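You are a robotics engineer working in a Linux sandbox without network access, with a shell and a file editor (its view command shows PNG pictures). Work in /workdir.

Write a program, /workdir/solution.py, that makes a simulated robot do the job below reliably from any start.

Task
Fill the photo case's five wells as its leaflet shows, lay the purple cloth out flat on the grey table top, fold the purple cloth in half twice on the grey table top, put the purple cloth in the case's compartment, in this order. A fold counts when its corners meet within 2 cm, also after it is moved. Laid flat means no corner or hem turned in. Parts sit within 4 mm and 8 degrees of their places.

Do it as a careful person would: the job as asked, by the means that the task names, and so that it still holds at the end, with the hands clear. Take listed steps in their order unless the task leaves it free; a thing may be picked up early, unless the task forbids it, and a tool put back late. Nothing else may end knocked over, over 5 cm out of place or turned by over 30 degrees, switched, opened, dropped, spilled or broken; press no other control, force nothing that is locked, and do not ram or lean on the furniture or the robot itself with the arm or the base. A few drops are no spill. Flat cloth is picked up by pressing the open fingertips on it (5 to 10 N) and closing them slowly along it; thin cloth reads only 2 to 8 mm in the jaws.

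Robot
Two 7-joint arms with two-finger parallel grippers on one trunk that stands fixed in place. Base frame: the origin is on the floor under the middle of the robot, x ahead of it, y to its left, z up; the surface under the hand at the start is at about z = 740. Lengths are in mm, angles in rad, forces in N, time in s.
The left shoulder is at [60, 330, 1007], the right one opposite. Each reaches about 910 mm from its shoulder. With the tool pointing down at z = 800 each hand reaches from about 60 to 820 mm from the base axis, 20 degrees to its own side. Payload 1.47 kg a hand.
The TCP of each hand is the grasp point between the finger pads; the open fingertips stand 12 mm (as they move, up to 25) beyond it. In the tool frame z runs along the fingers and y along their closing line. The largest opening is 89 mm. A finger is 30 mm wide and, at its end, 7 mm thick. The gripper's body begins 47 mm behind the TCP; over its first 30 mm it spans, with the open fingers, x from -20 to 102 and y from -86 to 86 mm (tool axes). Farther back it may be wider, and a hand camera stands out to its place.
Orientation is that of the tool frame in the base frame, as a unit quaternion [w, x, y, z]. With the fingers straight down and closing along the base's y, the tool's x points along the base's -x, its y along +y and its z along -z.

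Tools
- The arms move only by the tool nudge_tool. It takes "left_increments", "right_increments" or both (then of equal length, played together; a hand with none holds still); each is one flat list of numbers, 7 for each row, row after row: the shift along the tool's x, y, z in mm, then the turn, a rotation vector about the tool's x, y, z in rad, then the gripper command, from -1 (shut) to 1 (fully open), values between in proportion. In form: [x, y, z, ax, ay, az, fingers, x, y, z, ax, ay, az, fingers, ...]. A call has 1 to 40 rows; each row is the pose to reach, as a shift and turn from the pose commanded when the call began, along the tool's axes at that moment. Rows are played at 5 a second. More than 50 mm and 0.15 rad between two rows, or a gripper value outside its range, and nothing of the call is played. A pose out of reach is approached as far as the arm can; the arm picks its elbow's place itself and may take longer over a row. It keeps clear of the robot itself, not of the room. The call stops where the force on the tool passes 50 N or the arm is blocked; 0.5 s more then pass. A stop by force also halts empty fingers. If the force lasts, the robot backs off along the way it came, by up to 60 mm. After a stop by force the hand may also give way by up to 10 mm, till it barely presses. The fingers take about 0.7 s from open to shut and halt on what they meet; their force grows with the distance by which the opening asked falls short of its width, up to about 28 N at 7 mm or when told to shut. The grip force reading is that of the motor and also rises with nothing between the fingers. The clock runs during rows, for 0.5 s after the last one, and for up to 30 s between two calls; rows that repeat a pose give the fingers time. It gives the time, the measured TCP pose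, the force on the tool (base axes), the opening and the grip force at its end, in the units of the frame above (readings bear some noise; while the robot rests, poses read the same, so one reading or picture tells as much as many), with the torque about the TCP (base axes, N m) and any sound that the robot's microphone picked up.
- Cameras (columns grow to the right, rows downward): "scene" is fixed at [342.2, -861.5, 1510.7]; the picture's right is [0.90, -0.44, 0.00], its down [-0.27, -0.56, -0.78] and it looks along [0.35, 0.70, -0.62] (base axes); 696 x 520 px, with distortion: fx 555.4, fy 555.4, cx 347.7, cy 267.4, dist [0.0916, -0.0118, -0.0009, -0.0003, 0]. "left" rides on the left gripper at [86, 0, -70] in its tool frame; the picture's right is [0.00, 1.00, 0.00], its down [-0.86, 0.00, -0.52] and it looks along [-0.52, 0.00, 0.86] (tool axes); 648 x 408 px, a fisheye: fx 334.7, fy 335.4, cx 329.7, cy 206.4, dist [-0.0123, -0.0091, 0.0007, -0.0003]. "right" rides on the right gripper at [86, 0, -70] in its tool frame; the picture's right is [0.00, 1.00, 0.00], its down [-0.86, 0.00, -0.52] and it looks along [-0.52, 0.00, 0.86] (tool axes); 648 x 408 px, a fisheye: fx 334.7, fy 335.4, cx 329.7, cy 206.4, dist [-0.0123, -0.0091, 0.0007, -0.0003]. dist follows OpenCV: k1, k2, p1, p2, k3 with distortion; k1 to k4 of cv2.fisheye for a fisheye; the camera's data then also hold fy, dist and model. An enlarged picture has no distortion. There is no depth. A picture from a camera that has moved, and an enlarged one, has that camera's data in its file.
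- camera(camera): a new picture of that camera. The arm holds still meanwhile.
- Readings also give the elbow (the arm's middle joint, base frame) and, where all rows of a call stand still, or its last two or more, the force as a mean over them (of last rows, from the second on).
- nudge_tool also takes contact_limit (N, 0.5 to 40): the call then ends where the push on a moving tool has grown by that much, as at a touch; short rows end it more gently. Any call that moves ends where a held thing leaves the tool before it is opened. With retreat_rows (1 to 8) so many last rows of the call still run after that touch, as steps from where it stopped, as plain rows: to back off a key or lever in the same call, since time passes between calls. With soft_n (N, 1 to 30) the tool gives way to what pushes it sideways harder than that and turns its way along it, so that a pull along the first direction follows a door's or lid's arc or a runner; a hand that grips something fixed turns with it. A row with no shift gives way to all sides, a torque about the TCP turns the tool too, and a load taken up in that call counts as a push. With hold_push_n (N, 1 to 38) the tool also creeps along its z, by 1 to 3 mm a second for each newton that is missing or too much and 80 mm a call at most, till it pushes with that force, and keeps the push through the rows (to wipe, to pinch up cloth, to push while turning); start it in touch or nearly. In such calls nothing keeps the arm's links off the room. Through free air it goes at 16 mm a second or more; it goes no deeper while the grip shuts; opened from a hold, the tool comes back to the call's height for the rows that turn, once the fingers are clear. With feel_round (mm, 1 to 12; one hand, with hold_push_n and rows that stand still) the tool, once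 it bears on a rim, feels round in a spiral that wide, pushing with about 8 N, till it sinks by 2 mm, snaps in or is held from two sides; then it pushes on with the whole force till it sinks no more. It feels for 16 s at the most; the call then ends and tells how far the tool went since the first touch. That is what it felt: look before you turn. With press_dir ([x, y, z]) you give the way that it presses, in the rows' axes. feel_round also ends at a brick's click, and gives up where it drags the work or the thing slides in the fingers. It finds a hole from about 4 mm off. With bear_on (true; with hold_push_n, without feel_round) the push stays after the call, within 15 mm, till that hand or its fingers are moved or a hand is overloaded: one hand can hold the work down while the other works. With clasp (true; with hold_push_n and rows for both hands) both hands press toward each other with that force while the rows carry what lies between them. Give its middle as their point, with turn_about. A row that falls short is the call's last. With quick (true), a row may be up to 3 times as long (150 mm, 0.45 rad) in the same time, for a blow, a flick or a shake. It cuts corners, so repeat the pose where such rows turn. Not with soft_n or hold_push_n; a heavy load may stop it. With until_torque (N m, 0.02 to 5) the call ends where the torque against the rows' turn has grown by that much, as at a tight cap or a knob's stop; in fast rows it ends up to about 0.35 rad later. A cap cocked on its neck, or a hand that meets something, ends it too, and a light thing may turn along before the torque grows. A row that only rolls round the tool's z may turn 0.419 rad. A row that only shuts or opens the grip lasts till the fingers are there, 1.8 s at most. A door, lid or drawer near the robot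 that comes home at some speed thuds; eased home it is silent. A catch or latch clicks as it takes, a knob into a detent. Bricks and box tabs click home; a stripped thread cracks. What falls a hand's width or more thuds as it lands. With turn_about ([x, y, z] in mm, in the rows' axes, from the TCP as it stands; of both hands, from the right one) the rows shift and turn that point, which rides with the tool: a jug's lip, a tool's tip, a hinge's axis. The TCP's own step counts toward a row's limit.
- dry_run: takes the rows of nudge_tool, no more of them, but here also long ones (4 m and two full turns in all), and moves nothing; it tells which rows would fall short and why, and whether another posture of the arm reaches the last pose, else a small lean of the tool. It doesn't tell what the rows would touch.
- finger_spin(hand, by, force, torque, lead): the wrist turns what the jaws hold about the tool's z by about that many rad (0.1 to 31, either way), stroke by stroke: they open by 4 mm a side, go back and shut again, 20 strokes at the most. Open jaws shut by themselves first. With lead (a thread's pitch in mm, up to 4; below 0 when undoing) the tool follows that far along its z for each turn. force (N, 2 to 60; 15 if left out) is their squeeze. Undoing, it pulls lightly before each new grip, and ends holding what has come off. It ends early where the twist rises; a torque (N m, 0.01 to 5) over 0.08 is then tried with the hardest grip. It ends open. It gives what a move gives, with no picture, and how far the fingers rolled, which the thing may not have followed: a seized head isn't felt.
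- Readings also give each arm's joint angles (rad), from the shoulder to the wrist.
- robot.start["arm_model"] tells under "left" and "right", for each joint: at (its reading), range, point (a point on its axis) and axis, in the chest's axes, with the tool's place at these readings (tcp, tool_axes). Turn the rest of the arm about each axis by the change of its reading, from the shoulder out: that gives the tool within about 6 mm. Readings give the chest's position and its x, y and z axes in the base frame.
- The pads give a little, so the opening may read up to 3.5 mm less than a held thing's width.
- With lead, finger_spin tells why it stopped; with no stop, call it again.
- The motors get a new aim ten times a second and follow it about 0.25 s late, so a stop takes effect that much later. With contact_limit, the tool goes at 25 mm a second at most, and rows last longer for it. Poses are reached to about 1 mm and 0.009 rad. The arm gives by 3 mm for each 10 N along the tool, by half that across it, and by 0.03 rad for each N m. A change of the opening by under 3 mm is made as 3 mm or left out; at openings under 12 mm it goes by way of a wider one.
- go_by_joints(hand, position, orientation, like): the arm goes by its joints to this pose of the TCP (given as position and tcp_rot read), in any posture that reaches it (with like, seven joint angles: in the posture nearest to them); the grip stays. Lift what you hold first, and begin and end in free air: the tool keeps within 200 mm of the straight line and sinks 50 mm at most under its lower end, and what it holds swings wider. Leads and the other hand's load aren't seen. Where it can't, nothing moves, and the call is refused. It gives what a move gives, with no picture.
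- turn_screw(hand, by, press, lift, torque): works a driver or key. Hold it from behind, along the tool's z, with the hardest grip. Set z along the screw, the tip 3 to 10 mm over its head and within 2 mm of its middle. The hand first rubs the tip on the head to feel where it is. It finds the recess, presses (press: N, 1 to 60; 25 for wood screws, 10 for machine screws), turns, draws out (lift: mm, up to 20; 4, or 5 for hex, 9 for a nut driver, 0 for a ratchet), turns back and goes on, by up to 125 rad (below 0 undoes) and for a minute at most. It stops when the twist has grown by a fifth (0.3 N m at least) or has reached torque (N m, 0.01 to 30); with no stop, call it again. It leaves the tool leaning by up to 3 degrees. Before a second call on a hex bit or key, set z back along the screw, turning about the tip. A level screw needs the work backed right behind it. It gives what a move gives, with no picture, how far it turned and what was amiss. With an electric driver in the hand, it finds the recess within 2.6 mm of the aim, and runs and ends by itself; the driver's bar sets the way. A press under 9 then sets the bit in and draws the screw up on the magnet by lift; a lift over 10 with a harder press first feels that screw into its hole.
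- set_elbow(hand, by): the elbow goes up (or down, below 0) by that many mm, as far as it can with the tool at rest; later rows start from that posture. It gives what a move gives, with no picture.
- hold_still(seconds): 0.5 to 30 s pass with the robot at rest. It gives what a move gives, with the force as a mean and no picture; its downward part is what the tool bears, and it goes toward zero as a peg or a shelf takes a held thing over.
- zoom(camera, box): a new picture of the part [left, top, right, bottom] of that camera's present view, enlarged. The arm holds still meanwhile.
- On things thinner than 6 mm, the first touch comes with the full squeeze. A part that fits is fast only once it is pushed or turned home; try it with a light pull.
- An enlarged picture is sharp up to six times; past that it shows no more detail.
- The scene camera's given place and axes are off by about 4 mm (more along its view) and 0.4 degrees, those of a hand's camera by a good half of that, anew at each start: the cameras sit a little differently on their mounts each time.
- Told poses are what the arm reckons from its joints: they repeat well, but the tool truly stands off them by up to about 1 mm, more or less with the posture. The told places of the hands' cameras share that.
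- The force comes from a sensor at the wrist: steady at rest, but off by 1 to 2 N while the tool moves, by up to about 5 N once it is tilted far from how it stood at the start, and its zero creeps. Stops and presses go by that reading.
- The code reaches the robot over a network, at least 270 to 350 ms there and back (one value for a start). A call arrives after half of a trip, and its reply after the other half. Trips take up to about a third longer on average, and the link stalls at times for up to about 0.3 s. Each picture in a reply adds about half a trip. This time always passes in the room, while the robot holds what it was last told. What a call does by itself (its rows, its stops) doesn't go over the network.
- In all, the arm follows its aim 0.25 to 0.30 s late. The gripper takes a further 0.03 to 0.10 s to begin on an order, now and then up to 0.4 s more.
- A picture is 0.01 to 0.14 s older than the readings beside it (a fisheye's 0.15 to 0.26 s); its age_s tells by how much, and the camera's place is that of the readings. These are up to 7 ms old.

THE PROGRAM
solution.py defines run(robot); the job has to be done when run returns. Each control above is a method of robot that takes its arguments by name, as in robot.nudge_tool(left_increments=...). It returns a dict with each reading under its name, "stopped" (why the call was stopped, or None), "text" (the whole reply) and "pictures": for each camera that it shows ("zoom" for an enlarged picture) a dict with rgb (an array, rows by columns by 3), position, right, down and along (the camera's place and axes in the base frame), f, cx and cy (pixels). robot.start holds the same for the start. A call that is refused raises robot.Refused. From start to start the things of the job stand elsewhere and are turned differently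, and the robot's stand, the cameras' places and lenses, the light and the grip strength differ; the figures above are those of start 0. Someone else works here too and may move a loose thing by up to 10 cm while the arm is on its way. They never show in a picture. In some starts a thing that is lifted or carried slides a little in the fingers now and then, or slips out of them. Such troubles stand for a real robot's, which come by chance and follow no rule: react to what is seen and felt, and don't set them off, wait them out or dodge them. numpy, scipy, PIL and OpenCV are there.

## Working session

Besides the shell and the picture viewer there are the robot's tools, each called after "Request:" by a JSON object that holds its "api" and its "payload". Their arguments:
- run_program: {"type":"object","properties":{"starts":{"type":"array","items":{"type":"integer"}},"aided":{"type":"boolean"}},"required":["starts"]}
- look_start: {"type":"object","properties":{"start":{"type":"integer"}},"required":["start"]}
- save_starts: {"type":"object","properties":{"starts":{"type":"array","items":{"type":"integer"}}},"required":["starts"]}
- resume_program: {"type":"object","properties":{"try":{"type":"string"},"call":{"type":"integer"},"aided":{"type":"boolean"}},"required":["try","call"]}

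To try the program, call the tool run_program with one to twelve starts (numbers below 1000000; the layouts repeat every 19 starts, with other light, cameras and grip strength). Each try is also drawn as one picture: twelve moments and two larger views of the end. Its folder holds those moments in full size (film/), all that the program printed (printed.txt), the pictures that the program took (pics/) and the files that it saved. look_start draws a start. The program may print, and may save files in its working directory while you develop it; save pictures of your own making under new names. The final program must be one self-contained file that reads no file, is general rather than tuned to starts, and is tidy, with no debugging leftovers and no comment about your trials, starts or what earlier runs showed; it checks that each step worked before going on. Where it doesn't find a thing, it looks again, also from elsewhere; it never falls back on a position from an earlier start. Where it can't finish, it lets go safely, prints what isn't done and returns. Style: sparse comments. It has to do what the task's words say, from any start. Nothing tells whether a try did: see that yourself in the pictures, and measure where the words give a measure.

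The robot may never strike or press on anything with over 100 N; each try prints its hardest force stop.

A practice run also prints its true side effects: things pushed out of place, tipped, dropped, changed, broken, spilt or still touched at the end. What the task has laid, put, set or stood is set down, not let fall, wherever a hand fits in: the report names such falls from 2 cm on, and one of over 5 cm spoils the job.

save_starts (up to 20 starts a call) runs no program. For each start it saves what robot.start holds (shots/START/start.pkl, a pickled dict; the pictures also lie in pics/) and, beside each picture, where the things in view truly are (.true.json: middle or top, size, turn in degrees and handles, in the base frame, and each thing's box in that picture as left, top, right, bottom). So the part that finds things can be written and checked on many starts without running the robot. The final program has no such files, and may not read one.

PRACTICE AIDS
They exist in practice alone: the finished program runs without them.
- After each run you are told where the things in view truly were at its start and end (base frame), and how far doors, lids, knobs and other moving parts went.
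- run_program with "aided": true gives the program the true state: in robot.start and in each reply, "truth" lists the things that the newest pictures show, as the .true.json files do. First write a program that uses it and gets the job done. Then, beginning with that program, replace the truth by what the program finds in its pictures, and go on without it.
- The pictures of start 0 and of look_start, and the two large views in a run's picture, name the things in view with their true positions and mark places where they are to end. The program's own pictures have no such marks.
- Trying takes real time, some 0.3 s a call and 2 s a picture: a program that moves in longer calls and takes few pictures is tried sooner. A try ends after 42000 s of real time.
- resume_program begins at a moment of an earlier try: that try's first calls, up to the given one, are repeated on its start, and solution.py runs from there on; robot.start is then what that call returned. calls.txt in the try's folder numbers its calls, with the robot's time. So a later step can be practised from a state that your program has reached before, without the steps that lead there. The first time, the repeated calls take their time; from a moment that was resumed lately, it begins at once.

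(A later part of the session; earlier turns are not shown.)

```bash
cd /workdir && cat src/clothplan.py src/clothsee.py src/main.py
```

```text
# ---------------------------------------------------------------- planning the cloth's ways

LEANS = np.array([(0, 90), *product((10, 20, 32, 45, 58), range(0, 360, 30))])
LEAN_AXES = np.array([turn(at(heading(way), 0), angle) @ tool_axes(0) for angle, way in LEANS])
BOTH_TIPS_LEVEL = (LEANS[:, 1] % 180 == 90) & (LEANS[:, 0] < 40)
HOVER = 70.0


def excess(value, scale):
    return (np.maximum(value, 0) / scale) ** 2


def pitch_of(rot, yaw):
    """The hand's lean within the plane of what it pinches; a change of it wrings the cloth."""
    return np.degrees(np.arcsin(rot[..., :2, 2] @ heading(yaw)))


class Grasp:
    """One pinch, or two side by side, by which the cloth is drawn along the heading `ahead`."""

    def __init__(self, ahead, opening, hands, spots, flips, slant=0):
        self.ahead, self.opening, self.hands, self.flips = ahead, opening, hands, flips
        self.start = [(tip, closing + flip, slant * np.sign(flip)) for (tip, closing), flip in zip(spots, flips)]
        tips = np.array([tip[:2] for tip, _ in spots])
        self.middle, self.span = tips.mean(0), norm(tips[0] - tips[-1])
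        self.sides = tuple(np.sign((tips - self.middle) @ heading(ahead + 90)))
        self.staggers, self.pitch_play = [], 20.0

    def frame(self, middle, ahead, height, span=0, slant=0):
        """Each hand's fingertip point, yaw and roll; with a slant the wrist leads and the fingertips trail."""
        return [(at(middle + side * span / 2 * heading(ahead + 90), TABLE_Z + height), ahead + flip, slant * np.sign(flip))
                for side, flip in zip(self.sides, self.flips)]


class Sheet:
    """Cloth that hangs by `hang` from pinches `span` apart and is laid by drawing it over the table, or up over its `brink`."""

    def __init__(self, span, hang, run_up, end_height, slant=0, brink=None, tug=0):
        self.span, self.hang, self.run_up, self.end_height, self.slant, self.brink = span, hang, run_up, end_height, slant, brink
        self.tug, self.run, self.top, self.width = tug, hang + run_up + tug, hang + 18, max(span + 42, 170)

    def scraped(self, goal):
        return self.brink is not None and goal == 0

    def carry(self, grasp, middle, ahead, end, goal, span):
        swing, last = wrap(goal - ahead), np.array([self.brink + 70, end[1]]) if self.scraped(goal) else end - self.run * heading(goal)
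        steps = np.linspace(0, 1, int(abs(swing) / 25) + 2)[1:]
        return [grasp.frame(middle + s * (last - middle), ahead + s * swing, self.top, span) for s in steps]

    def lay(self, grasp, end, goal):
        """The table's edge, or else a shallow glide, sweeps the lower hem backward instead of tucking it under."""
        if self.scraped(goal):
            first = [(end[0] - self.brink + 32, height, 4, 0) for height in (self.top, self.hang - 110)]
        else:
            first = [(self.run - 8, self.hang + 8, 4, 0), (self.hang - 15 + self.tug, self.hang - 18, 4, 0.3)]
        return [grasp.frame(end - back * heading(goal), goal, height, self.span - slack, share * self.slant)
                for back, height, slack, share in (*first, (36 + 0.3 * self.tug, 36, 1, 1), (0, self.end_height, 0, 1))]


class Planner:
    def __init__(self, robot, room):
        self.robot, self.room = robot, room
        self.resting = {hand: Posture(hand, hand.rest()[0], tool_axes(180)).balls for hand in robot.hands}

    def grasps(self, ahead, opening, spots, slant=0):
        """Every way to give the spots (place, closing direction) to the hands."""
        spots = [(at(xy, self.room.ground(xy) + (7.5 if slant else 0)), closing) for xy, closing in spots]
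        if max(self.room.table.gap(tip) for tip, _ in spots) > -8:
            return []
        return [Grasp(ahead, opening, hands, spots, flips, slant) for hands in permutations(self.robot.hands, len(spots))
                for flips in product((90, -90), repeat=len(spots))]

    def leans(self, hand, tip, yaw, roll, opening, before, pitch, play):
        """The cheapest postures that put the fingertips there and follow on from the one before, near that pitch if one is given."""
        rots = turn(UP, yaw) @ turn([1, 0, 0], roll) @ LEAN_AXES
        positions = tip + 14 * np.abs(rots[:, 2:, 0]) * UP - tip_length(opening) * rots[..., 2]
        stack = Posture(hand, positions, rots)
        good, costs = stack.ease > 0, excess(LEANS[:, 0], 65) + excess(0.15 - stack.ease, 0.4)
        if tip[2] < TABLE_Z + 30:
            good &= hand.reaches(positions + HOVER * UP, rots) & (BOTH_TIPS_LEVEL | bool(before and roll))
            costs += LEANS[:, 0] / 40
        if pitch is not None:
            costs += ((pitch_of(rots, yaw) - pitch) / play) ** 2
        if before:
            good &= np.abs(stack.roll - before.roll) < 2.2
            costs += 2 * (1 - rots[..., 2] @ before.rot[:, 2])
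        for k in sorted(np.flatnonzero(good), key=costs.__getitem__)[:24]:
            widths = (opening,) if before or roll else (opening, opening / 2, 0)
            if all(self.room.clearance(hand, positions[k] + 6 * UP, rots[k], width) > 4 for width in widths):
                yield costs[k], Posture(hand, positions[k], rots[k])

    def crossed(self, grasp, frame):
        first, second = (tip[:2] for tip, *_ in frame)
        return unit(first - second) @ left_of(unit(first + second)) * np.sign(grasp.hands[0].shoulder[1]) < -0.6

    def apart(self, grasp, pair, starting):
        """Whether the arms stay clear of each other in those postures and, near the table, on the way up from them."""
        if len(pair) == 1:
            return all(ball_gap(pair[0][1].balls, balls) > 30 for hand, balls in self.resting.items() if hand not in grasp.hands)
        for rises in [(0, 0), (HOVER, HOVER)][:1 + (pair[0][1].position[2] < TABLE_Z + 60)] + grasp.staggers * starting:
            arms = [Posture(hand, posture.position + rise * UP, posture.rot).balls for hand, (_, posture), rise in zip(grasp.hands, pair, rises)]
            if ball_gap(*arms) < 4:
                return False
        return True

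    def steer(self, grasp, frames, holding=False, pitches=None):
        """The cost of passing the frames and each hand's poses on the way, or None."""
        total, route = 0.0, {hand: [] for hand in grasp.hands}
        postures = [Posture(hand, hand.pos, hand.rot) if holding else None for hand in grasp.hands]
        kept = pitches or [pitch_of(hand.rot, hand.yaw()) if holding else None for hand in grasp.hands]
        for frame in frames:
            if len(frame) == 2 and self.crossed(grasp, frame):
                return None
            for breadth in (1, 16):
                choices = [list(islice(self.leans(hand, *aim, 10 if aim[2] else 30 if before else grasp.opening, before, pitch, grasp.pitch_play), breadth))
                           for hand, aim, before, pitch in zip(grasp.hands, frame, postures, kept)]
                ranked = sorted(product(*choices), key=lambda pair: sum(cost for cost, _ in pair))
                best = next((pair for pair in ranked if self.apart(grasp, pair, frame is grasp.start)), None)
                if best:
                    break
            else:
                return None
            total, postures = total + sum(cost for cost, _ in best), [posture for _, posture in best]
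            for hand, posture in zip(grasp.hands, postures):
                route[hand].append((posture.position, posture.rot, None))
        needed = [[pitch_of(pose[1], aim[1]) for pose, aim in zip(poses, aims)] for poses, aims in zip(route.values(), zip(*frames))]
        if kept[0] is None and np.ptp(needed, axis=1).max() > 3:
            return self.steer(grasp, frames, pitches=[max(values, key=abs) * 0.9 for values in needed])
        return total, route

    def sites(self, sheet, grasp, lure):
        """For each heading, the best places for the pinches to end: (cost, middle, heading)."""
        room, found = self.room, []
        grid = lattice((230, -250), (860, 480), 5)[:, ::3].reshape(-1, 2)
        for goal in range(0, 360, 15):
            ahead, across = heading(goal), heading(goal + 90)
            if sum(side * across @ unit(hand.shoulder[:2]) for hand, side in zip(grasp.hands, grasp.sides)) < -0.8:
                continue
            lying, swept = (Box((16 - back) / 2 * ahead, goal, back + 16, sheet.width)
                            for back in (sheet.hang + 16, sheet.run))
            ends = grid[room.table.gap(grid[:, None] + lying.corners()).max(1) < 12]
            spare = [np.min([thing.gap(ends[:, None] + box.outline(4)).min(1) for thing in room.furniture()]
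                            + [box.gap(np.vstack([room.case.corners(), room.case.centre]) - ends[:, None]).min(1)], axis=0) for box in (lying, swept)]
            costs = (excess(room.table.gap(ends[:, None] + lying.corners()).max(1) + 22, 18)
                     + excess(32 - spare[0], 22) + excess(8 - spare[0], 4) + excess(15 - spare[1], 30)
                     + lure(ends + lying.centre, goal))
            if sheet.scraped(goal):
                starts, near = ends * [0, 1] + [sheet.brink - 32, 0], 170
                costs += excess(ends[:, 0] - sheet.brink - sheet.run, 100)
            else:
                starts, near = ends - sheet.run * ahead, 255
                costs += excess(room.table.gap(starts) + 20, 70)
            for hand, side in zip(grasp.hands, grasp.sides):
                for middles, low, high, scale in ((ends, 255, 680, 70), (starts, near, 700 - 0.3 * sheet.top, 140)):
                    distance = np.linalg.norm(middles + side * sheet.span / 2 * across - hand.shoulder[:2], axis=1)
                    costs += excess(distance - high, scale) + excess(low - distance, 40)
            for _ in range(2 if len(ends) else 0):
                best = costs.argmin()
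                found.append((costs[best], ends[best], goal))
                costs[np.linalg.norm(ends - ends[best], axis=1) < 45] = np.inf
        return [site for site in found if site[0] < 40]

    def best_way(self, grasps, sheet, lure, frames, holding=False):
        """Of the grasps (cost, grasp) and all sites, the cheapest that the arms can do: (grasp, end, heading, route)."""
        sites, ranked = {}, []
        for cost, grasp in grasps:
            first = (0,) if holding else self.steer(grasp, [grasp.start])
            if first:
                key = frozenset(zip(grasp.hands, grasp.sides))
                if key not in sites:
                    sites[key] = self.sites(sheet, grasp, lure)
                ranked += [(cost + first[0] + price + excess(abs(wrap(goal - grasp.ahead)), 90), grasp, end, goal)
                           for price, end, goal in sites[key]]
        best, solved = (np.inf, None), 0
        for cost, grasp, end, goal in sorted(ranked, key=lambda way: way[0])[:200]:
            if cost > best[0] or solved > 14:
                break
            steered = self.steer(grasp, frames(grasp, end, goal), holding)
            if steered:
                best, solved = min(best, (cost + steered[0], (grasp, end, goal, steered[1])), key=lambda way: way[0]), solved + 1
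        if best[1]:  # dev
            say("  way", best[0], [(h.side[0], t.round().tolist()[:2], round(y)) for h, (t, y, _) in zip(best[1][0].hands, best[1][0].start)], round(best[1][0].ahead), "->", best[1][1], best[1][2], [[round(pitch_of(p[1], bearing(p[1][:, 1]) - 90)) for p in r] for r in best[1][3].values()])
        return best[1]


# ---------------------------------------------------------------- seeing the cloth

CLOTH_SIDE = 340.0


def fit_line(points):
    middle = points.mean(0)
    return middle, np.linalg.svd(points - middle, full_matrices=False)[2][0]


def crossing(first, second):
    steps = np.linalg.lstsq(np.array([first[1], -second[1]]).T, second[0] - first[0], rcond=None)[0]
    return first[0] + steps[0] * first[1]


class Tip:
    """A bend in the cloth's outline, outward or as a notch; `flaw` is near 0 for a crisp corner."""

    def __init__(self, outline, index, notch):
        self.index, self.notch = index, notch
        around = np.take(outline, np.arange(index - 35, index + 36), axis=0, mode="wrap")
        lines = fit_line(around[:26]), fit_line(around[-26:])
        self.sides = [line[1] * np.sign(line[1] @ (line[0] - outline[index])) for line in lines]
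        self.angle = angle_between(*self.sides)
        self.xy = around[27 + np.argmin(around[27:44] @ sum(self.sides))]
        self.inside = around[35] + 22 * unit(around.mean(0) - around[35])
        self.blunt = min(norm(crossing(*lines) - self.xy), 40.0)
        self.corner = crossing(*lines) if self.blunt < 12 else self.xy
        self.flaw = min(max(self.blunt - 4, 0) / 10 + max(abs(self.angle - 90) - 6, 0) / 15 + 4 * notch, 4)


class Silhouette:
    """The cloth as seen from above, on the plane at height z; its outline runs counter-clockwise in 2 mm steps."""

    def __init__(self, view, middle, z):
        grid = lattice(middle - 340, middle + 340, 1)
        self.view, self.low, self.z = view, grid[0, 0], z
        purple = np.uint8(likeness(view.tone(at(grid, z)), "sheen") > 0.7)
        self.mask = np.uint8(ndimage.binary_fill_holes(largest_blob(cv2.morphologyEx(purple, cv2.MORPH_CLOSE, disc(3)))))
        self.share = self.mask.sum() / CLOTH_SIDE ** 2
        if self.share < 0.03:
            return
        self.centre = grid[self.mask > 0].mean(0)
        self.depths = cv2.distanceTransform(self.mask, cv2.DIST_L2, 5) - cv2.distanceTransform(1 - self.mask, cv2.DIST_L2, 5)
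        contour = max(cv2.findContours(self.mask, cv2.RETR_EXTERNAL, cv2.CHAIN_APPROX_NONE)[0], key=len)
        contour = ndimage.gaussian_filter1d(contour[:, 0] + self.low, 1.0, axis=0, mode="wrap")
        length = np.r_[0, np.cumsum(np.linalg.norm(np.diff(contour, axis=0), axis=1))]
        self.outline = np.stack([np.interp(np.arange(length[-1], 0, -2.0), length, column) for column in contour.T], -1)
        bend = self.bends(20)
        self.tips = [Tip(self.outline, i, sign < 0) for sign in (1, -1)
                     for i in np.flatnonzero((sign * bend == ndimage.maximum_filter1d(sign * bend, 41, mode="wrap")) & (sign * bend > 35))]

    def bends(self, steps):
        """The degrees by which the outline turns left at each of its points, between chords of that many steps."""
        back, ahead = self.outline - np.roll(self.outline, steps, 0), np.roll(self.outline, -steps, 0) - self.outline
        return np.degrees(np.arctan2(dot(left_of(back.T).T, ahead), dot(back, ahead)))

    def between(self, first, second):
        return np.arange(first.index, first.index + (second.index - first.index) % len(self.outline)) % len(self.outline)

    def roughness(self, xy):
        """How much the shading varies on the cloth round that point: near 0 on a smooth sheet, 1 or more on a bunch."""
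        grid = lattice(xy - 28, xy + 28, 1)
        slope = ndimage.gaussian_gradient_magnitude(np.nan_to_num(self.view.tone(at(grid, self.z))[..., 2]), 1.2)
        inside = self.depth(grid) > 5
        return 4 * ramp(slope[inside], 0.008, 0.048).sum() / (inside.sum() + 1)

    def depth(self, points):
        """How far inside the outline the points lie."""
        column, row = np.moveaxis(np.clip(np.round(np.asarray(points)[..., :2] - self.low).astype(int), 0, 679), -1, 0)
        return self.depths[row, column]

    def bulge(self, first, second):
        """How far the outline strays from the straight line on its way from one tip to the other."""
        arc = self.outline[self.between(first, second)]
        return np.abs((first.corner - arc) @ left_of(unit(second.corner - first.corner))).max()

    @cached_property
    def edges(self):
        """Start and end of the four straight sides that fit the outline, counter-clockwise."""
        corners = cv2.boxPoints(cv2.minAreaRect(np.float32(self.outline))).astype(float)
        for _ in range(2):
            marks = np.linspace(corners, np.roll(corners, -1, 0), 31, axis=1)[:, 3:-3]
            lines = [fit_line(side) for side in self.outline[np.linalg.norm(marks[:, :, None] - self.outline, axis=3).argmin(2)]]
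            corners = np.array([crossing(lines[k - 1], lines[k]) for k in range(4)])
        return np.stack([corners, np.roll(corners, -1, 0)], 1)

    def is_oblong(self, short, long, waves, blunt):
        """Whether the sides' lengths lie in these ranges, with the outline and the corners that near to them."""
        lengths = np.sort([length_of(edge) for edge in self.edges])
        depths = self.depth(np.linspace(self.edges[:, 0], self.edges[:, 1], 31))
        say("  oblong", lengths, np.abs(depths[4:-4]).max(), depths.max(), depths.min())
        return (short[0] < lengths[0] and lengths[1] < short[1] and long[0] < lengths[2] and lengths[3] < long[1]
                and max(depths.max(), -depths[4:-4].min()) < waves and depths.min() > -blunt)

    def inside(self, edge, inset, share=0.5):
        """The point that far in from an edge, at that share of its length."""
        along, foot = unit(edge[1] - edge[0]), edge[0] + share * (edge[1] - edge[0])
        return foot + (inset - self.depth(foot + np.outer(range(-25, 26, 5), along)).mean()) * left_of(along)

    def edge_facing(self, ahead):
        return min(self.edges, key=lambda edge: abs(wrap(facing(edge) - ahead)))

    def matches(self, view, xy):
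        """Whether the picture still shows this outline round that point."""
        grid = lattice(xy[:2] - 130, xy[:2] + 130, 3)
        tone, depth = view.tone(at(grid, self.z)), self.depth(grid)
        telling = np.isfinite(tone[..., 0]) & (np.abs(depth) > 8) & (np.abs(depth) < 22)
        wrong = ((likeness(tone, "purple") > 0.5) != (depth > 0)) & telling
        say("  match", wrong.sum(), telling.sum())
        return wrong.sum() <= 0.1 * telling.sum()


def clings(view, hand):
    """Whether cloth hides a good part of a finger pad."""
    pads = [hand.pos + skin([block + [[2], [-2]]], 4) @ hand.rot.T for block in finger_blocks(hand.width)[::4]]
    return any((likeness(view.tone(pad), "purple") > 0.7).mean() > 0.3 for pad in pads)


def length_of(edge):
    return norm(edge[1] - edge[0])


def facing(edge):
    return bearing(edge[1] - edge[0]) - 90


# ---------------------------------------------------------------- the job

STEPS = ["fill the wells", "lay the cloth flat", "fold the cloth", "fold the cloth again", "put the cloth in the compartment"]
CLOTH_TRIES = 4


class Job:
    def __init__(self, api):
        self.robot = Robot(api)
        self.room = Room(self.robot)
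        self.packer, self.folder = Packer(self.robot, self.room), Folder(self.robot, self.room)
        self.done = 0

    def uncover_wells(self):
        robot, room = self.robot, self.room
        for yaw in (-70, -110, -70, -200, -290):
            robot.follow({robot.left: [robot.left.rest()]})
            if room.measure_wells(yaw):
                return
            if room.heap.gap(room.foam().outline()).min() < 0:
                self.folder.draw_out(self.folder.survey())
            robot.rearrange({})
            room.survey()
        raise GiveUp("the wells were not found")

    def lay_flat(self, shape):
        folder = self.folder
        if not folder.is_flat(shape):
            shape = folder.flatten(shape)
        if not self.robot.left.mount.any():
            shape = folder.calibrate(shape)
        if folder.square_up(shape):
            shape = folder.survey()
        return shape if folder.is_flat(shape) else folder.flatten(shape)

    def fold_and_stow(self, shape):
        """Go on from the flat cloth for as long as each step is seen to have worked, or to have changed nothing."""
        folder = self.folder
        looks = {2: folder.is_flat, 3: folder.is_strip, 4: folder.is_packet, 5: folder.is_stowed}
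        self.done = 2
        for _ in range(8):
            say("PHASE", STEPS[self.done])
            if not (folder.stow(shape) if self.done == 4 else folder.fold(shape, self.done == 2)):
                break
            shape = folder.survey(TABLE_Z + 4.5 * self.done - 4)
            if looks[self.done + 1](shape):
                self.done += 1
            elif not looks[self.done](shape):
                break
            if self.done == len(STEPS):
                return shape
        self.done = 1
        return shape

    def work(self):
        robot, packer, folder = self.robot, self.packer, self.folder
        self.room.survey()
        self.uncover_wells()
        packer.fill(KINDS)
        self.done = 1
        say("PHASE", STEPS[self.done])
        packer.make_room()
        shape = self.fold_and_stow(self.lay_flat(folder.survey()))
        for _ in range(CLOTH_TRIES - 1):
            if self.done < len(STEPS):
                say("PHASE again")
                shape = self.fold_and_stow(self.lay_flat(shape))
        if self.done < len(STEPS):
            raise GiveUp("the cloth would not fold neatly")
        say("PHASE check")
        robot.rearrange({})
        packer.fill(packer.unseated(KINDS))

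    def withdraw(self):
        """Set down whatever is still held and take the hands clear."""
        robot = self.robot
        if any(map(holds_cloth, robot.hands)):
            self.folder.put_down()
        for hand in robot.hands:
            if hand.width > hand.opening + 3:
                robot.move(hand, at(hand.pos, TABLE_Z + 25), speed=25, contact_limit=3)
                robot.grip([hand], hand.width + 14, rows=3)
                robot.move(hand, hand.pos + 100 * UP, speed=120)
        robot.rearrange({})


def run(robot):
    robot = Spy(robot)  # dev
    job = Job(robot)
    try:
        job.work()
        print("Done: the wells are filled and the cloth lies folded in the compartment.")
    except (GiveUp, robot.Refused) as trouble:
        print(f"Stopped: {trouble}. Not done: {', '.join(STEPS[job.done:] or STEPS[:1])}.")
        say("STOPPED", trouble)
    except Exception:  # dev
        say(__import__("traceback").format_exc())
    with suppress(GiveUp, robot.Refused):
        job.withdraw()
    say("END", job.done, Spy.me.state["t"])
```

```bash
cd /workdir && cat v/e59.py && cat v/queue; cat v/head.py; cat v/x_ta.py; cat v/x_loop.py
```

```text
exec(open('/workdir/v/head.py').read())
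MOUNT={123:[0.7,0.3,0.3],129:[1.3,2.7,0.6],130:[-3.2,0.8,-1.6],132:[0.8,-1.3,0.4],134:[-0.5,1.4,-0.2],136:[0.8,-3.6,0.4],137:[0.3,-2.8,0.1],138:[-1.9,1.4,-0.9]}
def scene(p,r=70):
    v=View(x.start['pictures']['scene']); px=v.project(p+r*heading(np.arange(0,360,45))@v.axes[:,:2].T)
    x.zoom(camera='scene',box=np.round(np.r_[px.min(0),px.max(0)]).tolist())
def tidy(s,V):
    crease=s.edge_facing(f.ahead); a=facing(crease); ways=[]
    for g in f.planner.grasps(a,40,[(s.inside(crease,10),a)],SLANT):
        st=f.planner.steer(g,[g.start,g.frame(g.middle+20*heading(a),a,V.get('th',40),0,SLANT),g.frame(g.middle+V.get('td',60)*heading(a),a,V.get('th',40),0,SLANT),g.frame(g.middle+(V.get('td',60)+25)*heading(a),a,V.get('te',16),0,SLANT)])
        if st: ways.append((st[0],g,st[1]))
    _,g,route=min(ways,key=lambda w:w[0])
    if f.scoop(g,route,None):
        rep('scooped'); f.lay(route,1,32); rep('tidied'); room.cloth=room.cloth+70*heading(a); s=f.survey(TABLE_Z+9); f.is_packet(s)
    return s
def go():
    V=variant(); L.mount[:3]=MOUNT[x.no]
    s=f.survey(TABLE_Z+5); C=x.cloth()[:,:2]; f.ahead=bearing(s.centre-C.mean(0))
    cr=s.edge_facing(f.ahead); hem=s.edge_facing(f.ahead+180); n=heading(facing(hem)+180)
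    spots=[s.inside(hem,V.get('inset',24))+V.get('off',0)*left_of(n),s.inside(cr,20)]
    grasps=[g for a in bearing(n)+np.array([90,-90]) for g in f.planner.grasps(a,48,[(xy,a) for xy in spots]) if heading(g.start[0][1])@n>0]
    H,D=V['lift'][-1]
    for g in grasps: g.staggers=[(HOVER,0),(HOVER,H),(35,H),(0,H)]; g.pitch_play=6
    sheet=Sheet(norm(spots[0]-spots[1]),V.get('hang',157),V.get('run',90),V.get('end',12),V.get('slant',SLANT),tug=V.get('tug',0))
    def frames(grasp,end,goal):
        span=min(grasp.span,sheet.span-2); m=grasp.middle+D*n
        return [grasp.start,grasp.frame(m,grasp.ahead,sheet.top,span),*sheet.carry(grasp,m,grasp.ahead,end,goal,span),*sheet.lay(grasp,end,goal)]
    g,end,goal,route=f.planner.best_way([(0,g) for g in grasps],sheet,f.lure_packet,frames)
    B,A=g.hands; W=V.get('W',48); pB,rB,_=route[B][0]; pB=pB+(tip_length(48)-tip_length(W))*rB[:,2]
    f.approach({A:(route[A][0][0]+HOVER*UP,route[A][0][1],48),B:(pB+HOVER*UP,rB,W)},None)
    b.follow({A:[(route[A][0][0]-2*UP,None,None)]},speed=25,settle=0,contact_limit=5)
    f.gather([A],48,0); say('A',A.width); p=A.pos
    def pic(): b.zoom(B,at(hem.mean(0)+(20+d)*n,760),75); say('PIC',x.n)
    def rot():
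        t=x.truth['purple cloth']; C=np.array(t['own_corners'])[:,:2]; Q=np.array(t['corners'])[:,:2]
        say('  hem',np.c_[(C-p[:2])@n,(C-p[:2])@left_of(n)].round(),'quad',np.c_[(Q-p[:2])@n,(Q-p[:2])@left_of(n)].round(),t['top_z'])
    for z,d in V['lift']:
        b.follow({A:[(p+at(d*n,z),None,None)],B:[(pB+at((d-30)*n,50),None,None)]},speed=60); pic(); rot()
    h=V['h']; P=pB+at((D+V.get('in',0))*n,0)
    b.follow({B:[(P+55*UP,None,None)]},settle=0)
    b.move(B,P+h*UP,speed=60,settle=0)
    def keep(w,w0): return B.pos-(tip_length(max(w,16))-tip_length(w0))*rB[:,2]
    b.play({B:[(keep(w,W),B.rot,w) for w in [*np.arange(W-12,18,-12),16,0,0]]})
    say('pinched',[k.width for k in route]); pic(); rot()
    for k in route:
        route[k][1:]=[(q-V.get('low',0)*r[:,2]*(k is A),r,o) for q,r,o in route[k][1:]]
    f.ahead,room.cloth=goal,end-75*heading(goal)
    f.carry(route,1,2); rep('hang'); b.zoom(B,B.fingertips()-42*UP,80)
    f.lay(route,2,32) if 1 else 0; rep('laid'); s=f.survey(TABLE_Z+9); f.is_packet(s)
    if V.get('tidy',1): tidy(s,V)
exec(open('/workdir/exp.py').read())
import traceback
def setup(api):
    global x,b,room,f,L,R
    x=Spy(api); b=Robot(x); room=Room(b); T=TrueRoom(x)
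    room.table,room.case=T.table,T.case; room.check_case=lambda v:0; room.look_for_case=lambda:0
    C=x.cloth()[:,:2]; room.cloth=np.array(x.truth['purple cloth']['centre'][:2]); f=Folder(b,room); L,R=b.hands
def rep(n,hands=()):
    t=x.truth['purple cloth']; C=np.array(t['own_corners']); a=heading(f.ahead); m=C.mean(0); D=C-m
    say(n,'at',m.round(),'fwd',(D[:,:2]@a).round(),'lat',(D[:,:2]@left_of(a)).round(),'z',D[:,2].round(),'max',round(np.linalg.norm(C[:,None]-C,axis=2).max()),'top',t['top_z'],L.width,R.width)
    for h in hands: closeup(b,h)
def run(api):
    setup(api)
    try: go()
    except Exception: say(traceback.format_exc())
Spy.cap=72*60
def _bite(self,hand,opening):
    b=self.robot; rise=self.chance.choice([9,14]); z0=hand.pos[2]
    self.gather([hand],opening,16); w=hand.width; z=hand.pos[2]
    b.play({hand:[(hand.pos+rise*min(row/2,1)*UP,hand.rot,16*(row<4)) for row in range(1,8)]})
    say('  BITE',rise,w,hand.width,hand.pos[2]-z)
Folder.bite=_bite
def _both(self,hand):
    x=Spy.me; self.robot.zoom(hand,hand.fingertips()-22*UP,60); C=x.cloth()
    D=sorted(norm(C[i]-C[(i+1)%4]) for i in range(4)); ok=D[3]-D[2]<17 and holds_cloth(hand) and hand.width>2.2
    say('  PIC',x.n,hand.width,round(D[3]-D[2]),ok)
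    return ok
Folder.holds_both=_both
_survey0=Folder.survey
def _survey(self,z=TABLE_Z+2,yaw=180):
    s=_survey0(self,z,yaw); x=Spy.me; C=np.array(x.truth['purple cloth']['own_corners'])
    hand=self.robot.left if norm(self.robot.left.pos-s.view.tool[0])<1 else self.robot.right
    if z>TABLE_Z+3 and s.share<0.6:
        done=[]
        for c in C:
            if all(norm(c-d)>60 for d in done): done.append(c); self.robot.zoom(hand,c,60)
    return s
Folder.survey=_survey
def _work(self):
    x=Spy.me; f=self.folder; f.chance=np.random.default_rng(x.no)
    self.room.survey(); self.done=1; self.packer.make_room()
    s=f.survey()
    while 1:
        s=self.fold_and_stow(self.lay_flat(s))
        if self.done==5: say('SUCCESS')
        say('PHASE again')
Job.work=_work

Spy.cap=90*60
_work0=Job.work
def _work(self):
    x=Spy.me; f=self.folder
    _work0(self); say('SUCCESS')
    while 1:
        say('PHASE again'); f.draw_out(f.survey())
        self.fold_and_stow(self.lay_flat(f.survey()))
        if self.done==5: say('SUCCESS')
Job.work=_work
_survey0=Folder.survey
def _survey(self,z=TABLE_Z+2,yaw=180):
    s=_survey0(self,z,yaw); x=Spy.me; C=np.array(x.truth['purple cloth']['own_corners'])
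    hand=self.robot.left if norm(self.robot.left.pos-s.view.tool[0])<1 else self.robot.right
    if z>TABLE_Z+3:
        done=[]
        for c in C:
            if all(norm(c-d)>60 for d in done): done.append(c); self.robot.zoom(hand,c,60)
    return s
Folder.survey=_survey
```

```bash
cd /workdir && cat src/motion.py && sed -n 1,257p src/base.py
```

```text
# ---------------------------------------------------------------- motion

UPPER_ARM, FOREARM, WRIST = (52.5, 293.0), (77.5, 342.5), (76.0, 246.0)
TOOL_BALLS = np.array([[0, 0, 5, 18], [0, 35, -55, 30], [0, -35, -55, 30], [0, 25, -120, 42], [0, -25, -120, 42], [-35, 0, -104, 22],
                       [92, 0, -85, 24], [55, 0, -95, 22], [0, 0, -180, 55], [0, 0, -240, 55]], float)


class Posture:
    """An arm with its elbow straight up, for one pose of the tool or a stack of them."""

    def __init__(self, hand, position, rot):
        self.shoulder, self.position, self.rot = hand.shoulder, np.asarray(position, float), rot
        upper, fore, along = np.hypot(*UPPER_ARM), np.hypot(*FOREARM), rot[..., 2]
        back = self.position - WRIST[1] * along - hand.shoulder
        hinge = unit(np.cross(UP, back))
        for _ in range(6):
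            self.wrist = back + WRIST[0] * unit(np.cross(hinge, along))
            out, length = unit(at(self.wrist, 0)), np.linalg.norm(self.wrist, axis=-1)
            slope = np.arccos(self.wrist[..., 2] / length)
            lift, drop = (np.arccos(np.clip((a * a + length ** 2 - b * b) / (2 * a * length), -1, 1))
                          for a, b in ((upper, fore), (fore, upper)))
            tilt = slope + drop + np.arctan2(*FOREARM)
            self.forearm = at(out * np.sin(tilt)[..., None], np.cos(tilt))
            before, hinge = hinge, unit(np.cross(self.forearm, along))
        self.elbow = upper * at(out * np.sin(slope - lift)[..., None], np.cos(slope - lift))
        level, lean = np.cross(UP, out), slope - lift - np.arctan2(*UPPER_ARM)
        twist = np.arctan2(dot(np.cross(level, hinge), self.forearm), dot(level, hinge))
        bend = np.arccos(np.clip(dot(self.forearm, along), -1, 1))
        self.roll = np.arctan2(-dot(hinge, rot[..., 0]), -dot(hinge, rot[..., 1]))
        self.joints = np.stack([hand.sense * np.arctan2(out[..., 1], out[..., 0]), lean, 0 * lean, tilt - lean,
                                hand.sense * twist, bend, hand.sense * self.roll], -1)
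        # Radians to spare before a joint's end or a singularity.
        self.ease = np.min([2.9 - np.abs(self.roll), bend - 0.2, 2.45 - bend, 1.9 - np.abs(twist),
                            tilt - lean - 0.75, 3.12 - tilt + lean, 100 * dot(before, hinge) - 99], axis=0)

    @cached_property
    def balls(self):
        """Rows of centre and radius that cover the arm: the gripper first, the upper arm last."""
        arm = [(self.wrist - reach * self.forearm, 60) for reach in range(0, 301, 60)]
        arm += [(self.elbow * share, 75) for share in (1, 0.66, 0.33, 0)]
        return np.vstack([np.c_[self.position + TOOL_BALLS[:, :3] @ self.rot.T, TOOL_BALLS[:, 3]],
                          [np.r_[self.shoulder + centre, radius] for centre, radius in arm]])


def ball_gap(first, second):
    return float((np.linalg.norm(first[:, None, :3] - second[:, :3], axis=2) - first[:, 3:] - second[:, 3]).min())


class Hand:
    def __init__(self, side, start):
        self.side = side
        model = start["arm_model"][side]
        self.shoulder, self.sense = np.add(model["point"][0], start["chest position"]), np.sign(model["axis"][0][2])
        self.mount, self.cast = np.zeros(6), np.zeros(3)
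        self.lens = start["pictures"][side]
        self.read(start)
        self.opening = self.width

    def read(self, reply):
        w, x, y, z = reply[self.side + "_tcp_rot"]
        self.rot = Rotation.from_quat([x, y, z, w]).as_matrix()
        self.pos = np.array(reply[self.side + "_position"], float)
        self.force = np.array(reply[self.side + "_ft_force"], float)
        self.width = float(reply[self.side + "_width"])
        self.elbow = np.array(reply[self.side + "_elbow"], float) - self.shoulder
        self.joints = np.array(reply[self.side + "_joint angles"], float)
        self.roll = self.sense * self.joints[6]

    def reaches(self, position, rot, spare=0.0):
        return Posture(self, position, rot).ease > spare

    def viewpoint(self):
        """The camera as it stands now, for aiming; it holds no present picture."""
        axes = self.rot @ turn([0, 1, 0], -CAMERA_PITCH)
        return View(dict(self.lens, position=self.pos + self.rot @ CAMERA_IN_TOOL,
                         right=axes[:, 1], down=-axes[:, 0], along=axes[:, 2]))

    def view(self, picture):
        return View(picture, (self.pos, self.rot, self.width), self.mount, self.cast)

    def yaw(self):
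        return bearing(self.rot[:, 1]) - 90

    def twist(self, pose=None):
        """The yaw of a pose or of the present one, counted from the arm's own bearing and kept off the wrist's stop."""
        position, rot, *_ = pose or (self.pos, self.rot)
        return np.clip((bearing(rot[:, 1]) - 90 - bearing(position - self.shoulder)) % 360, 60, 300)

    def fingertips(self):
        return self.pos + tip_length(20) * self.rot[:, 2]

    def rest(self, pose=None):
        return self.shoulder + [310, 100 * np.sign(self.shoulder[1]), 25], tool_axes(self.twist(pose)), None

    def vantage(self, target, distance, yaw, pitch=0, off=22):
        """A pose near that yaw in which the camera sees the target, `off` degrees from the fingers' line."""
        axis = at(left_of(self.shoulder - target), 0)
        ways = product((0, 15, -15, 30, -30, 45), range(-180, 180, 20))
        for lean, swerve in sorted(ways, key=lambda way: 3 * abs(way[0]) + abs(way[1])):
            rot = turn(axis, lean) @ tool_axes(yaw + swerve, pitch)
            posture = Posture(self, target - rot @ (CAMERA_IN_TOOL + distance * turn([0, 1, 0], -off)[:, 2]), rot)
            if posture.ease > 0 and norm(posture.wrist[:2]) > 190:
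                return posture.position, rot
        raise GiveUp(f"the {self.side} hand cannot get a view of {np.round(target)}")

    def turn_between(self, roll_now, rot_from, position, rot_to):
        """Split a turn into a swing of the tool's z and the roll that stays off the wrist's stop."""
        axis = np.cross(rot_from[:, 2], rot_to[:, 2])
        swing = unit(axis) * np.arctan2(norm(axis), rot_from[:, 2] @ rot_to[:, 2])
        swung = Rotation.from_rotvec(swing).as_matrix() @ rot_from
        roll = np.arctan2(rot_to[:, 0] @ swung[:, 1], rot_to[:, 0] @ swung[:, 0])
        if abs(roll) > 0.15:
            roll += 2 * np.pi * np.round((Posture(self, position, rot_to).roll - roll_now - roll) / (2 * np.pi))
        return swing, roll, roll_now + roll


class Robot:
    """Moves and pictures in the base frame."""

    def __init__(self, api):
        self.api = api
        self.left, self.right = self.hands = Hand("left", api.start), Hand("right", api.start)

    def note(self, reply):
        self.left.read(reply)
        self.right.read(reply)
        return reply

    def play(self, tracks, **options):
        """Play rows of (position, axes, opening) per hand; False if a call was cut short."""
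        count = len(next(iter(tracks.values())))
        first = 0
        while first < count:
            rows, last = {hand: [] for hand in tracks}, first
            while last < min(count, first + 40):
                steps = {hand: np.r_[hand.rot.T @ (track[last][0] - hand.pos),
                                     Rotation.from_matrix(hand.rot.T @ track[last][1]).as_rotvec(),
                                     np.clip(2 * track[last][2] / MAX_OPENING - 1, -1, 1)]
                         for hand, track in tracks.items()}
                if max(norm(step[3:6]) for step in steps.values()) > 2.9:
                    break
                for hand, step in steps.items():
                    rows[hand] += np.round(step, 5).tolist()
                    hand.opening = tracks[hand][last][2]
                last += 1
            reply = self.note(self.api.nudge_tool(**{hand.side + "_increments": rows[hand] for hand in rows}, **options))
            if reply["stopped"] or any(norm(hand.pos - track[last - 1][0]) > 16 for hand, track in tracks.items()):
                return False
            first = last
        return True

    def rows(self, paths, speed=240.0, spin=0.72):
        """Rows that take hands together through waypoints (position, axes, opening); None keeps a value."""
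        tracks = {hand: [] for hand in paths}
        state = {hand: (hand.pos, hand.rot, hand.opening, hand.roll) for hand in paths}
        for index in range(len(next(iter(paths.values())))):
            legs, count = {}, 1
            for hand, path in paths.items():
                pos, rot, opening, wrist = state[hand]
                goal = [old if new is None else new for old, new in zip(state[hand], path[index])]
                shift = np.asarray(goal[0], float) - pos
                swing, roll, wrist = hand.turn_between(wrist, rot, pos + shift, goal[1])
                legs[hand] = (pos, shift, rot, swing, roll, opening, goal[2] - opening)
                state[hand] = (pos + shift, goal[1], goal[2], wrist)
                count = max(count, int(np.ceil(5 * max(norm(shift) / speed, np.hypot(norm(swing), roll) / spin))))
            for hand, (pos, shift, rot, swing, roll, opening, spread) in legs.items():
                for s in np.arange(1, count + 1) / count:
                    axes = Rotation.from_rotvec(swing * s).as_matrix() @ rot @ turn(UP, np.degrees(roll * s))
                    tracks[hand].append((pos + shift * s, axes, opening + spread * s))
        return tracks

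    def follow(self, paths, speed=240.0, settle=1, **options):
        return self.play({hand: track + track[-1:] * settle for hand, track in self.rows(paths, speed).items()}, **options)

    def rearrange(self, goals, again=True):
        """Take hands to their goals and an idle one to rest, in the order that keeps the arms apart."""
        def nearest(paths):
            balls = [[Posture(hand, *row[:2]).balls for row in track] for hand, track in self.rows(paths).items()]
            return round(min(30, *map(ball_gap, *balls)) / 3)

        stay, goals = (None, None, None), {hand: goals.get(hand) or hand.rest() for hand in self.hands}
        orders = [{hand: [goals[hand]] for hand in self.hands}]
        orders += [{first: [goals[first], stay], second: [stay, goals[second]]} for first, second in (self.hands, self.hands[::-1])]
        orders += [{hand: [hand.rest(), hand.rest(goals[hand]), *path] for hand, path in order.items()} for order in orders]
        if self.follow(max(orders, key=nearest)):
            return True
        say("  REARRANGE FAILED")
        for hand in 2 * self.hands:
            if again and norm(hand.pos - hand.rest()[0]) > 20:
                self.move(hand, at(hand.pos, max(hand.pos[2], TABLE_Z + 180)))
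                self.swing_to(hand, *hand.rest()[:2])
        return again and self.rearrange(goals, False)

    def move(self, hand, position=None, rot=None, opening=None, **options):
        return self.follow({hand: [(position, rot, opening)]}, **options)

    def travel(self, hand, position, rot, opening=None, floor=TABLE_Z + 130):
        """Go there by way of a height at which the hand clears what is on the table."""
        path = [(at(hand.pos, floor), None, None)] if hand.pos[2] < floor - 1 else []
        if position[2] < floor:
            path.append((at(position, floor), rot, opening))
        return self.follow({hand: path + [(position, rot, opening)]})

    def swing_to(self, hand, position, rot):
        """Go by the joints to that pose with the elbow up, if there is a way."""
        x, y, z, w = Rotation.from_matrix(rot).as_quat()
        with suppress(self.api.Refused):
            self.note(self.api.go_by_joints(hand=hand.side, position=position.tolist(), orientation=[w, x, y, z],
                                            like=Posture(hand, position, rot).joints.tolist()))

    def untangle(self, hand):
        """In free air, bring an elbow that has drifted round back to the top."""
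        upright = Posture(hand, hand.pos, hand.rot)
        with suppress(self.api.Refused):
            if norm(hand.elbow - upright.elbow) > 80:
                self.note(self.api.set_elbow(hand=hand.side, by=float(max(upright.elbow[2] - hand.elbow[2], 10))))
        if norm(hand.elbow - upright.elbow) > 110 or abs(hand.joints[2]) > 1.0:
            self.swing_to(hand, upright.position, upright.rot)

    def grip(self, hands, opening, rows=1, settle=1, **options):
        """Open or shut; of jaws held aslant the lower finger stays in its place."""
        tracks = {}
        for hand in hands:
            widths = np.interp(range(1, rows + settle + 1), (0, rows), (hand.opening, opening))
            tracks[hand] = [(hand.pos + upper_side(hand.rot) * (max(width, 4) - max(hand.opening, 4)) / 2, hand.rot, width)
                            for width in widths]
        return self.play(tracks, **options)

    def look(self, hand, bare=False):
        """A wide picture; unless bare, the gripper is masked in it."""
        picture = self.api.camera(camera=hand.side)["pictures"][hand.side]
        return View(picture, cast=hand.cast) if bare else hand.view(picture)

    def zoom(self, hand, centre, radius):
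        """An enlarged picture of the ball of that radius round `centre`."""
        aim = hand.viewpoint()
        pixels, size = aim.project(centre + radius * heading(np.arange(0, 360, 45)) @ aim.axes[:, :2].T), aim.size
        low = np.clip(pixels.min(0), 0, size - 40)
        box = np.r_[low, np.clip(pixels.max(0), low + 39, size - 1)]
        picture = self.api.zoom(camera=hand.side, box=np.round(box).tolist())["pictures"]["zoom"]
        return hand.view(picture)
from contextlib import suppress
from functools import cache, cached_property
from itertools import islice, permutations, product

import cv2
import numpy as np
from scipy import ndimage
from scipy.interpolate import BPoly
from scipy.spatial import ConvexHull
from scipy.spatial.transform import Rotation

TABLE_Z = 740.0
UP = np.array([0.0, 0.0, 1.0])
MAX_OPENING = 89.0
CAMERA_IN_TOOL = np.array([86.0, 0.0, -70.0])
CAMERA_PITCH = 31.1
GRIPPER_BODY = np.array([[[-24, -52, -90], [24, 52, -47]], [[-58, -20, -123], [-24, 20, -85]],
                         [[-37, -52, -160], [37, 52, -90]], [[-45, -55, -270], [45, 55, -160]],
                         [[74, -14, -101], [110, 14, -68]]], float)


class GiveUp(Exception):
    """A step cannot be finished."""


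# ---------------------------------------------------------------- geometry

def norm(v):
    return float(np.linalg.norm(v))


def unit(v):
    v = np.asarray(v, float)
    return v / np.maximum(np.linalg.norm(v, axis=-1, keepdims=True), 1e-9)


def dot(a, b):
    return (a * b).sum(-1)


def ramp(value, zero, one):
    return np.clip((value - zero) / (one - zero), 0, 1)


def at(xy, z):
    xy = np.asarray(xy, float)[..., :2]
    return np.concatenate([xy, np.broadcast_to(z, xy.shape[:-1])[..., None]], -1)


def heading(degrees):
    a = np.radians(degrees)
    return np.stack([np.cos(a), np.sin(a)], -1)


def bearing(v):
    return float(np.degrees(np.arctan2(v[1], v[0])))


def wrap(degrees):
    return (degrees + 180.0) % 360.0 - 180.0


def left_of(v):
    return np.array([-v[1], v[0]])


def turn(axis, degrees):
    return Rotation.from_rotvec(unit(axis) * np.radians(degrees)).as_matrix()


def angle_between(a, b):
    return float(np.degrees(np.arccos(np.clip(unit(a) @ unit(b), -1, 1))))


def lattice(low, high, step):
    """Points of a grid, x along its columns."""
    return np.dstack(np.meshgrid(np.arange(low[0], high[0], step), np.arange(low[1], high[1], step))).astype(float)


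def tool_axes(yaw, pitch=0.0, roll=0.0):
    """Fingers down, the camera facing `yaw`; pitch swings the fingertips toward that heading."""
    return turn(UP, yaw) @ np.diag([-1.0, 1.0, -1.0]) @ turn([0, 1, 0], -pitch) @ turn([0, 0, 1], roll)


def tip_length(opening):
    """How far the fingertips stand beyond the TCP; the linkage pushes them out as it shuts."""
    return np.sqrt(55.0 ** 2 - (opening / 2 - 8) ** 2) - 29.5


def upper_side(rot):
    """The way from the lower finger to the upper one; nil if they stand about level."""
    return np.sign(rot[2, 1]) * (abs(rot[2, 1]) > 0.25) * rot[:, 1]


def finger_blocks(opening):
    """Pads and links as (low corner, high corner) in the tool's axes."""
    blocks = np.array([[[-15.5, 0, -41], [15.5, 7, 0]], [[-8, 7, -41], [8, 14, -12]],
                       [[-15, 0, -65], [15, 21, -41]], [[-8, 15, -100], [8, 50, -60]]]) + [0, opening / 2, tip_length(opening)]
    return [*blocks, *np.sort(blocks * [1, -1, 1], axis=1)]


def skin(blocks, step):
    """Points over the faces of blocks."""
    points = []
    for low, high in blocks:
        grid = np.stack(np.meshgrid(*[np.linspace(a, b, int(np.ceil((b - a) / step)) + 1) for a, b in zip(low, high)]), -1)
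        points.append(grid[((grid == low) | (grid == high)).any(-1)])
    return np.vstack(points)


@cache
def gripper_points(opening):
    return np.vstack([skin(finger_blocks(opening), 11), skin(GRIPPER_BODY, 24)])


class Prism:
    """The convex hull of some points on the table, up to a height."""

    def __init__(self, points, top):
        self.sides, self.top = ConvexHull(points).equations, top

    def gap(self, points):
        return (np.asarray(points, float)[..., :2] @ self.sides[:, :2].T + self.sides[:, 2]).max(-1)

    def distance(self, points):
        side, above = self.gap(points), points[..., 2] - self.top
        return np.hypot(np.maximum(side, 0), np.maximum(above, 0)) + np.minimum(np.maximum(side, above), 0)


class Box(Prism):
    """An upright box standing on the table; `yaw` is the heading of its length."""

    def __init__(self, centre, yaw, length, width, top=TABLE_Z):
        self.centre, self.yaw, self.top = np.array(centre[:2], float), yaw, top
        self.half = np.array([length, width]) / 2
        self.axes = np.array([heading(yaw), heading(yaw + 90)])

    def point(self, local):
        return self.centre + np.asarray(local, float) @ self.axes

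    def local(self, points):
        return (np.asarray(points, float)[..., :2] - self.centre) @ self.axes.T

    def corners(self):
        return self.point(self.half * [[1, 1], [-1, 1], [-1, -1], [1, -1]])

    def outline(self, per_side=16):
        corners, steps = self.corners(), np.arange(per_side)[:, None, None] / per_side
        return (corners + steps * (np.roll(corners, -1, 0) - corners)).reshape(-1, 2)

    def gap(self, points):
        """Distance from the footprint, negative inside it."""
        over = np.abs(self.local(points)) - self.half
        return np.linalg.norm(np.maximum(over, 0), axis=-1) + np.minimum(over.max(-1), 0)


# ---------------------------------------------------------------- cameras

class View:
    """A picture with its camera model."""

    def __init__(self, picture, tool=None, mount=None, cast=(0, 0, 0)):
        self.rgb = np.ascontiguousarray(picture["rgb"], np.uint8)
        self.size = np.array(self.rgb.shape[1::-1])
        self.cast = cast
        self.told_origin = np.array(picture["position"], float)
        axes = np.array([picture["right"], picture["down"], picture["along"]], float).T
        u, _, vt = np.linalg.svd(axes)
        self.told_axes = u @ vt
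        self.focal = np.array([picture["f"], picture.get("fy", picture["f"])], float)
        self.centre = np.array([picture["cx"], picture["cy"]], float)
        self.model = picture.get("model")
        self.dist = np.array(picture.get("dist", np.zeros(5)), float)
        self.tool = tool
        self.remount(mount)

    def remount(self, mount):
        self.origin, self.axes = self.told_origin, self.told_axes
        if mount is not None and self.tool is not None:
            tool_rot = self.tool[1]
            self.origin = self.told_origin + tool_rot @ mount[:3]
            self.axes = Rotation.from_rotvec(tool_rot @ mount[3:] / 1000).as_matrix() @ self.told_axes

    @cached_property
    def raw_tone(self):
        red, green, blue = cv2.split(np.log((cv2.GaussianBlur(self.rgb.astype(np.float32), (0, 0), 0.8) + 8) / 160))
        tone = cv2.merge([red - green, green - blue, (red + green + blue) / 3])
        for block in [*finger_blocks(self.tool[2]), GRIPPER_BODY[0]] if self.tool else []:
            points = self.tool[0] + skin([block + [[-1], [1]]], 15) @ self.tool[1].T
            hull = cv2.convexHull(np.int32(np.clip(self.project(points), -9999, 9999)))
            cv2.fillConvexPoly(tone, hull, (np.nan,) * 3)
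        return tone

    def tone_at(self, pixels):
        """Logs of red over green, green over blue and brightness; NaN outside the picture and on the gripper."""
        flat = np.asarray(pixels, np.float32).reshape(-1, 2)
        rows = np.zeros((len(flat) // 1024 + 1, 1024, 2), np.float32)
        rows.reshape(-1, 2)[:len(flat)] = np.clip(flat, -9, 9999)
        tone = cv2.remap(self.raw_tone, rows, None, cv2.INTER_LINEAR, borderValue=(np.nan,) * 3)
        return tone.reshape(-1, 3)[:len(flat)].reshape(np.shape(pixels)[:-1] + (3,)) - np.float32(self.cast)

    def tone(self, points):
        return self.tone_at(self.project(points))

    def _spread(self, theta):
        k, t2 = self.dist, theta * theta
        return 1 + t2 * (k[0] + t2 * (k[1] + t2 * (k[2] + t2 * k[3])))

    def _distort(self, xy):
        k1, k2, p1, p2, k3 = self.dist
        x, y = xy[..., 0], xy[..., 1]
        r2 = np.minimum(x * x + y * y, 1.5)
        gain = 1 + r2 * (k1 + r2 * (k2 + r2 * k3))
        return np.stack([x * gain + 2 * p1 * x * y + p2 * (r2 + 2 * x * x),
                         y * gain + p1 * (r2 + 2 * y * y) + 2 * p2 * x * y], -1)

    def project(self, points):
        local = (np.asarray(points, float) - self.origin) @ self.axes
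        if self.model == "fisheye":
            radius = np.maximum(np.hypot(local[..., 0], local[..., 1]), 1e-9)
            theta = np.minimum(np.arctan2(radius, local[..., 2]), 1.6)
            xy = local[..., :2] * (theta * self._spread(theta) / radius)[..., None]
        else:
            xy = local[..., :2] / np.maximum(local[..., 2:], 1e-3)
            if self.model is not None:
                xy = self._distort(xy)
        return xy * self.focal + self.centre

    def rays(self, pixels):
        seen = (np.asarray(pixels, float) - self.centre) / self.focal
        if self.model == "fisheye":
            radius = np.maximum(np.linalg.norm(seen, axis=-1, keepdims=True), 1e-9)
            theta = radius
            for _ in range(8):
                theta = radius / self._spread(theta)
            local = np.concatenate([seen / radius * np.sin(theta), np.cos(theta)], -1)
        else:
            xy = seen
            if self.model is not None:
                for _ in range(8):
                    xy = xy + seen - self._distort(xy)
            local = np.concatenate([xy, np.ones_like(xy[..., :1])], -1)
        world = local @ self.axes.T
        return world / np.linalg.norm(world, axis=-1, keepdims=True)

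    def on_plane(self, pixels, z):
        ray = self.rays(pixels)
        return self.origin + ray * (z - self.origin[2]) / np.minimum(ray[..., 2:], -1e-3)


def largest_blob(mask):
    labels, count = ndimage.label(mask)
    return labels == 1 + np.argmax(np.bincount(labels.ravel())[1:]) if count else mask > 0


def disc(radius):
    return cv2.getStructuringElement(cv2.MORPH_ELLIPSE, (2 * radius + 1, 2 * radius + 1))
```

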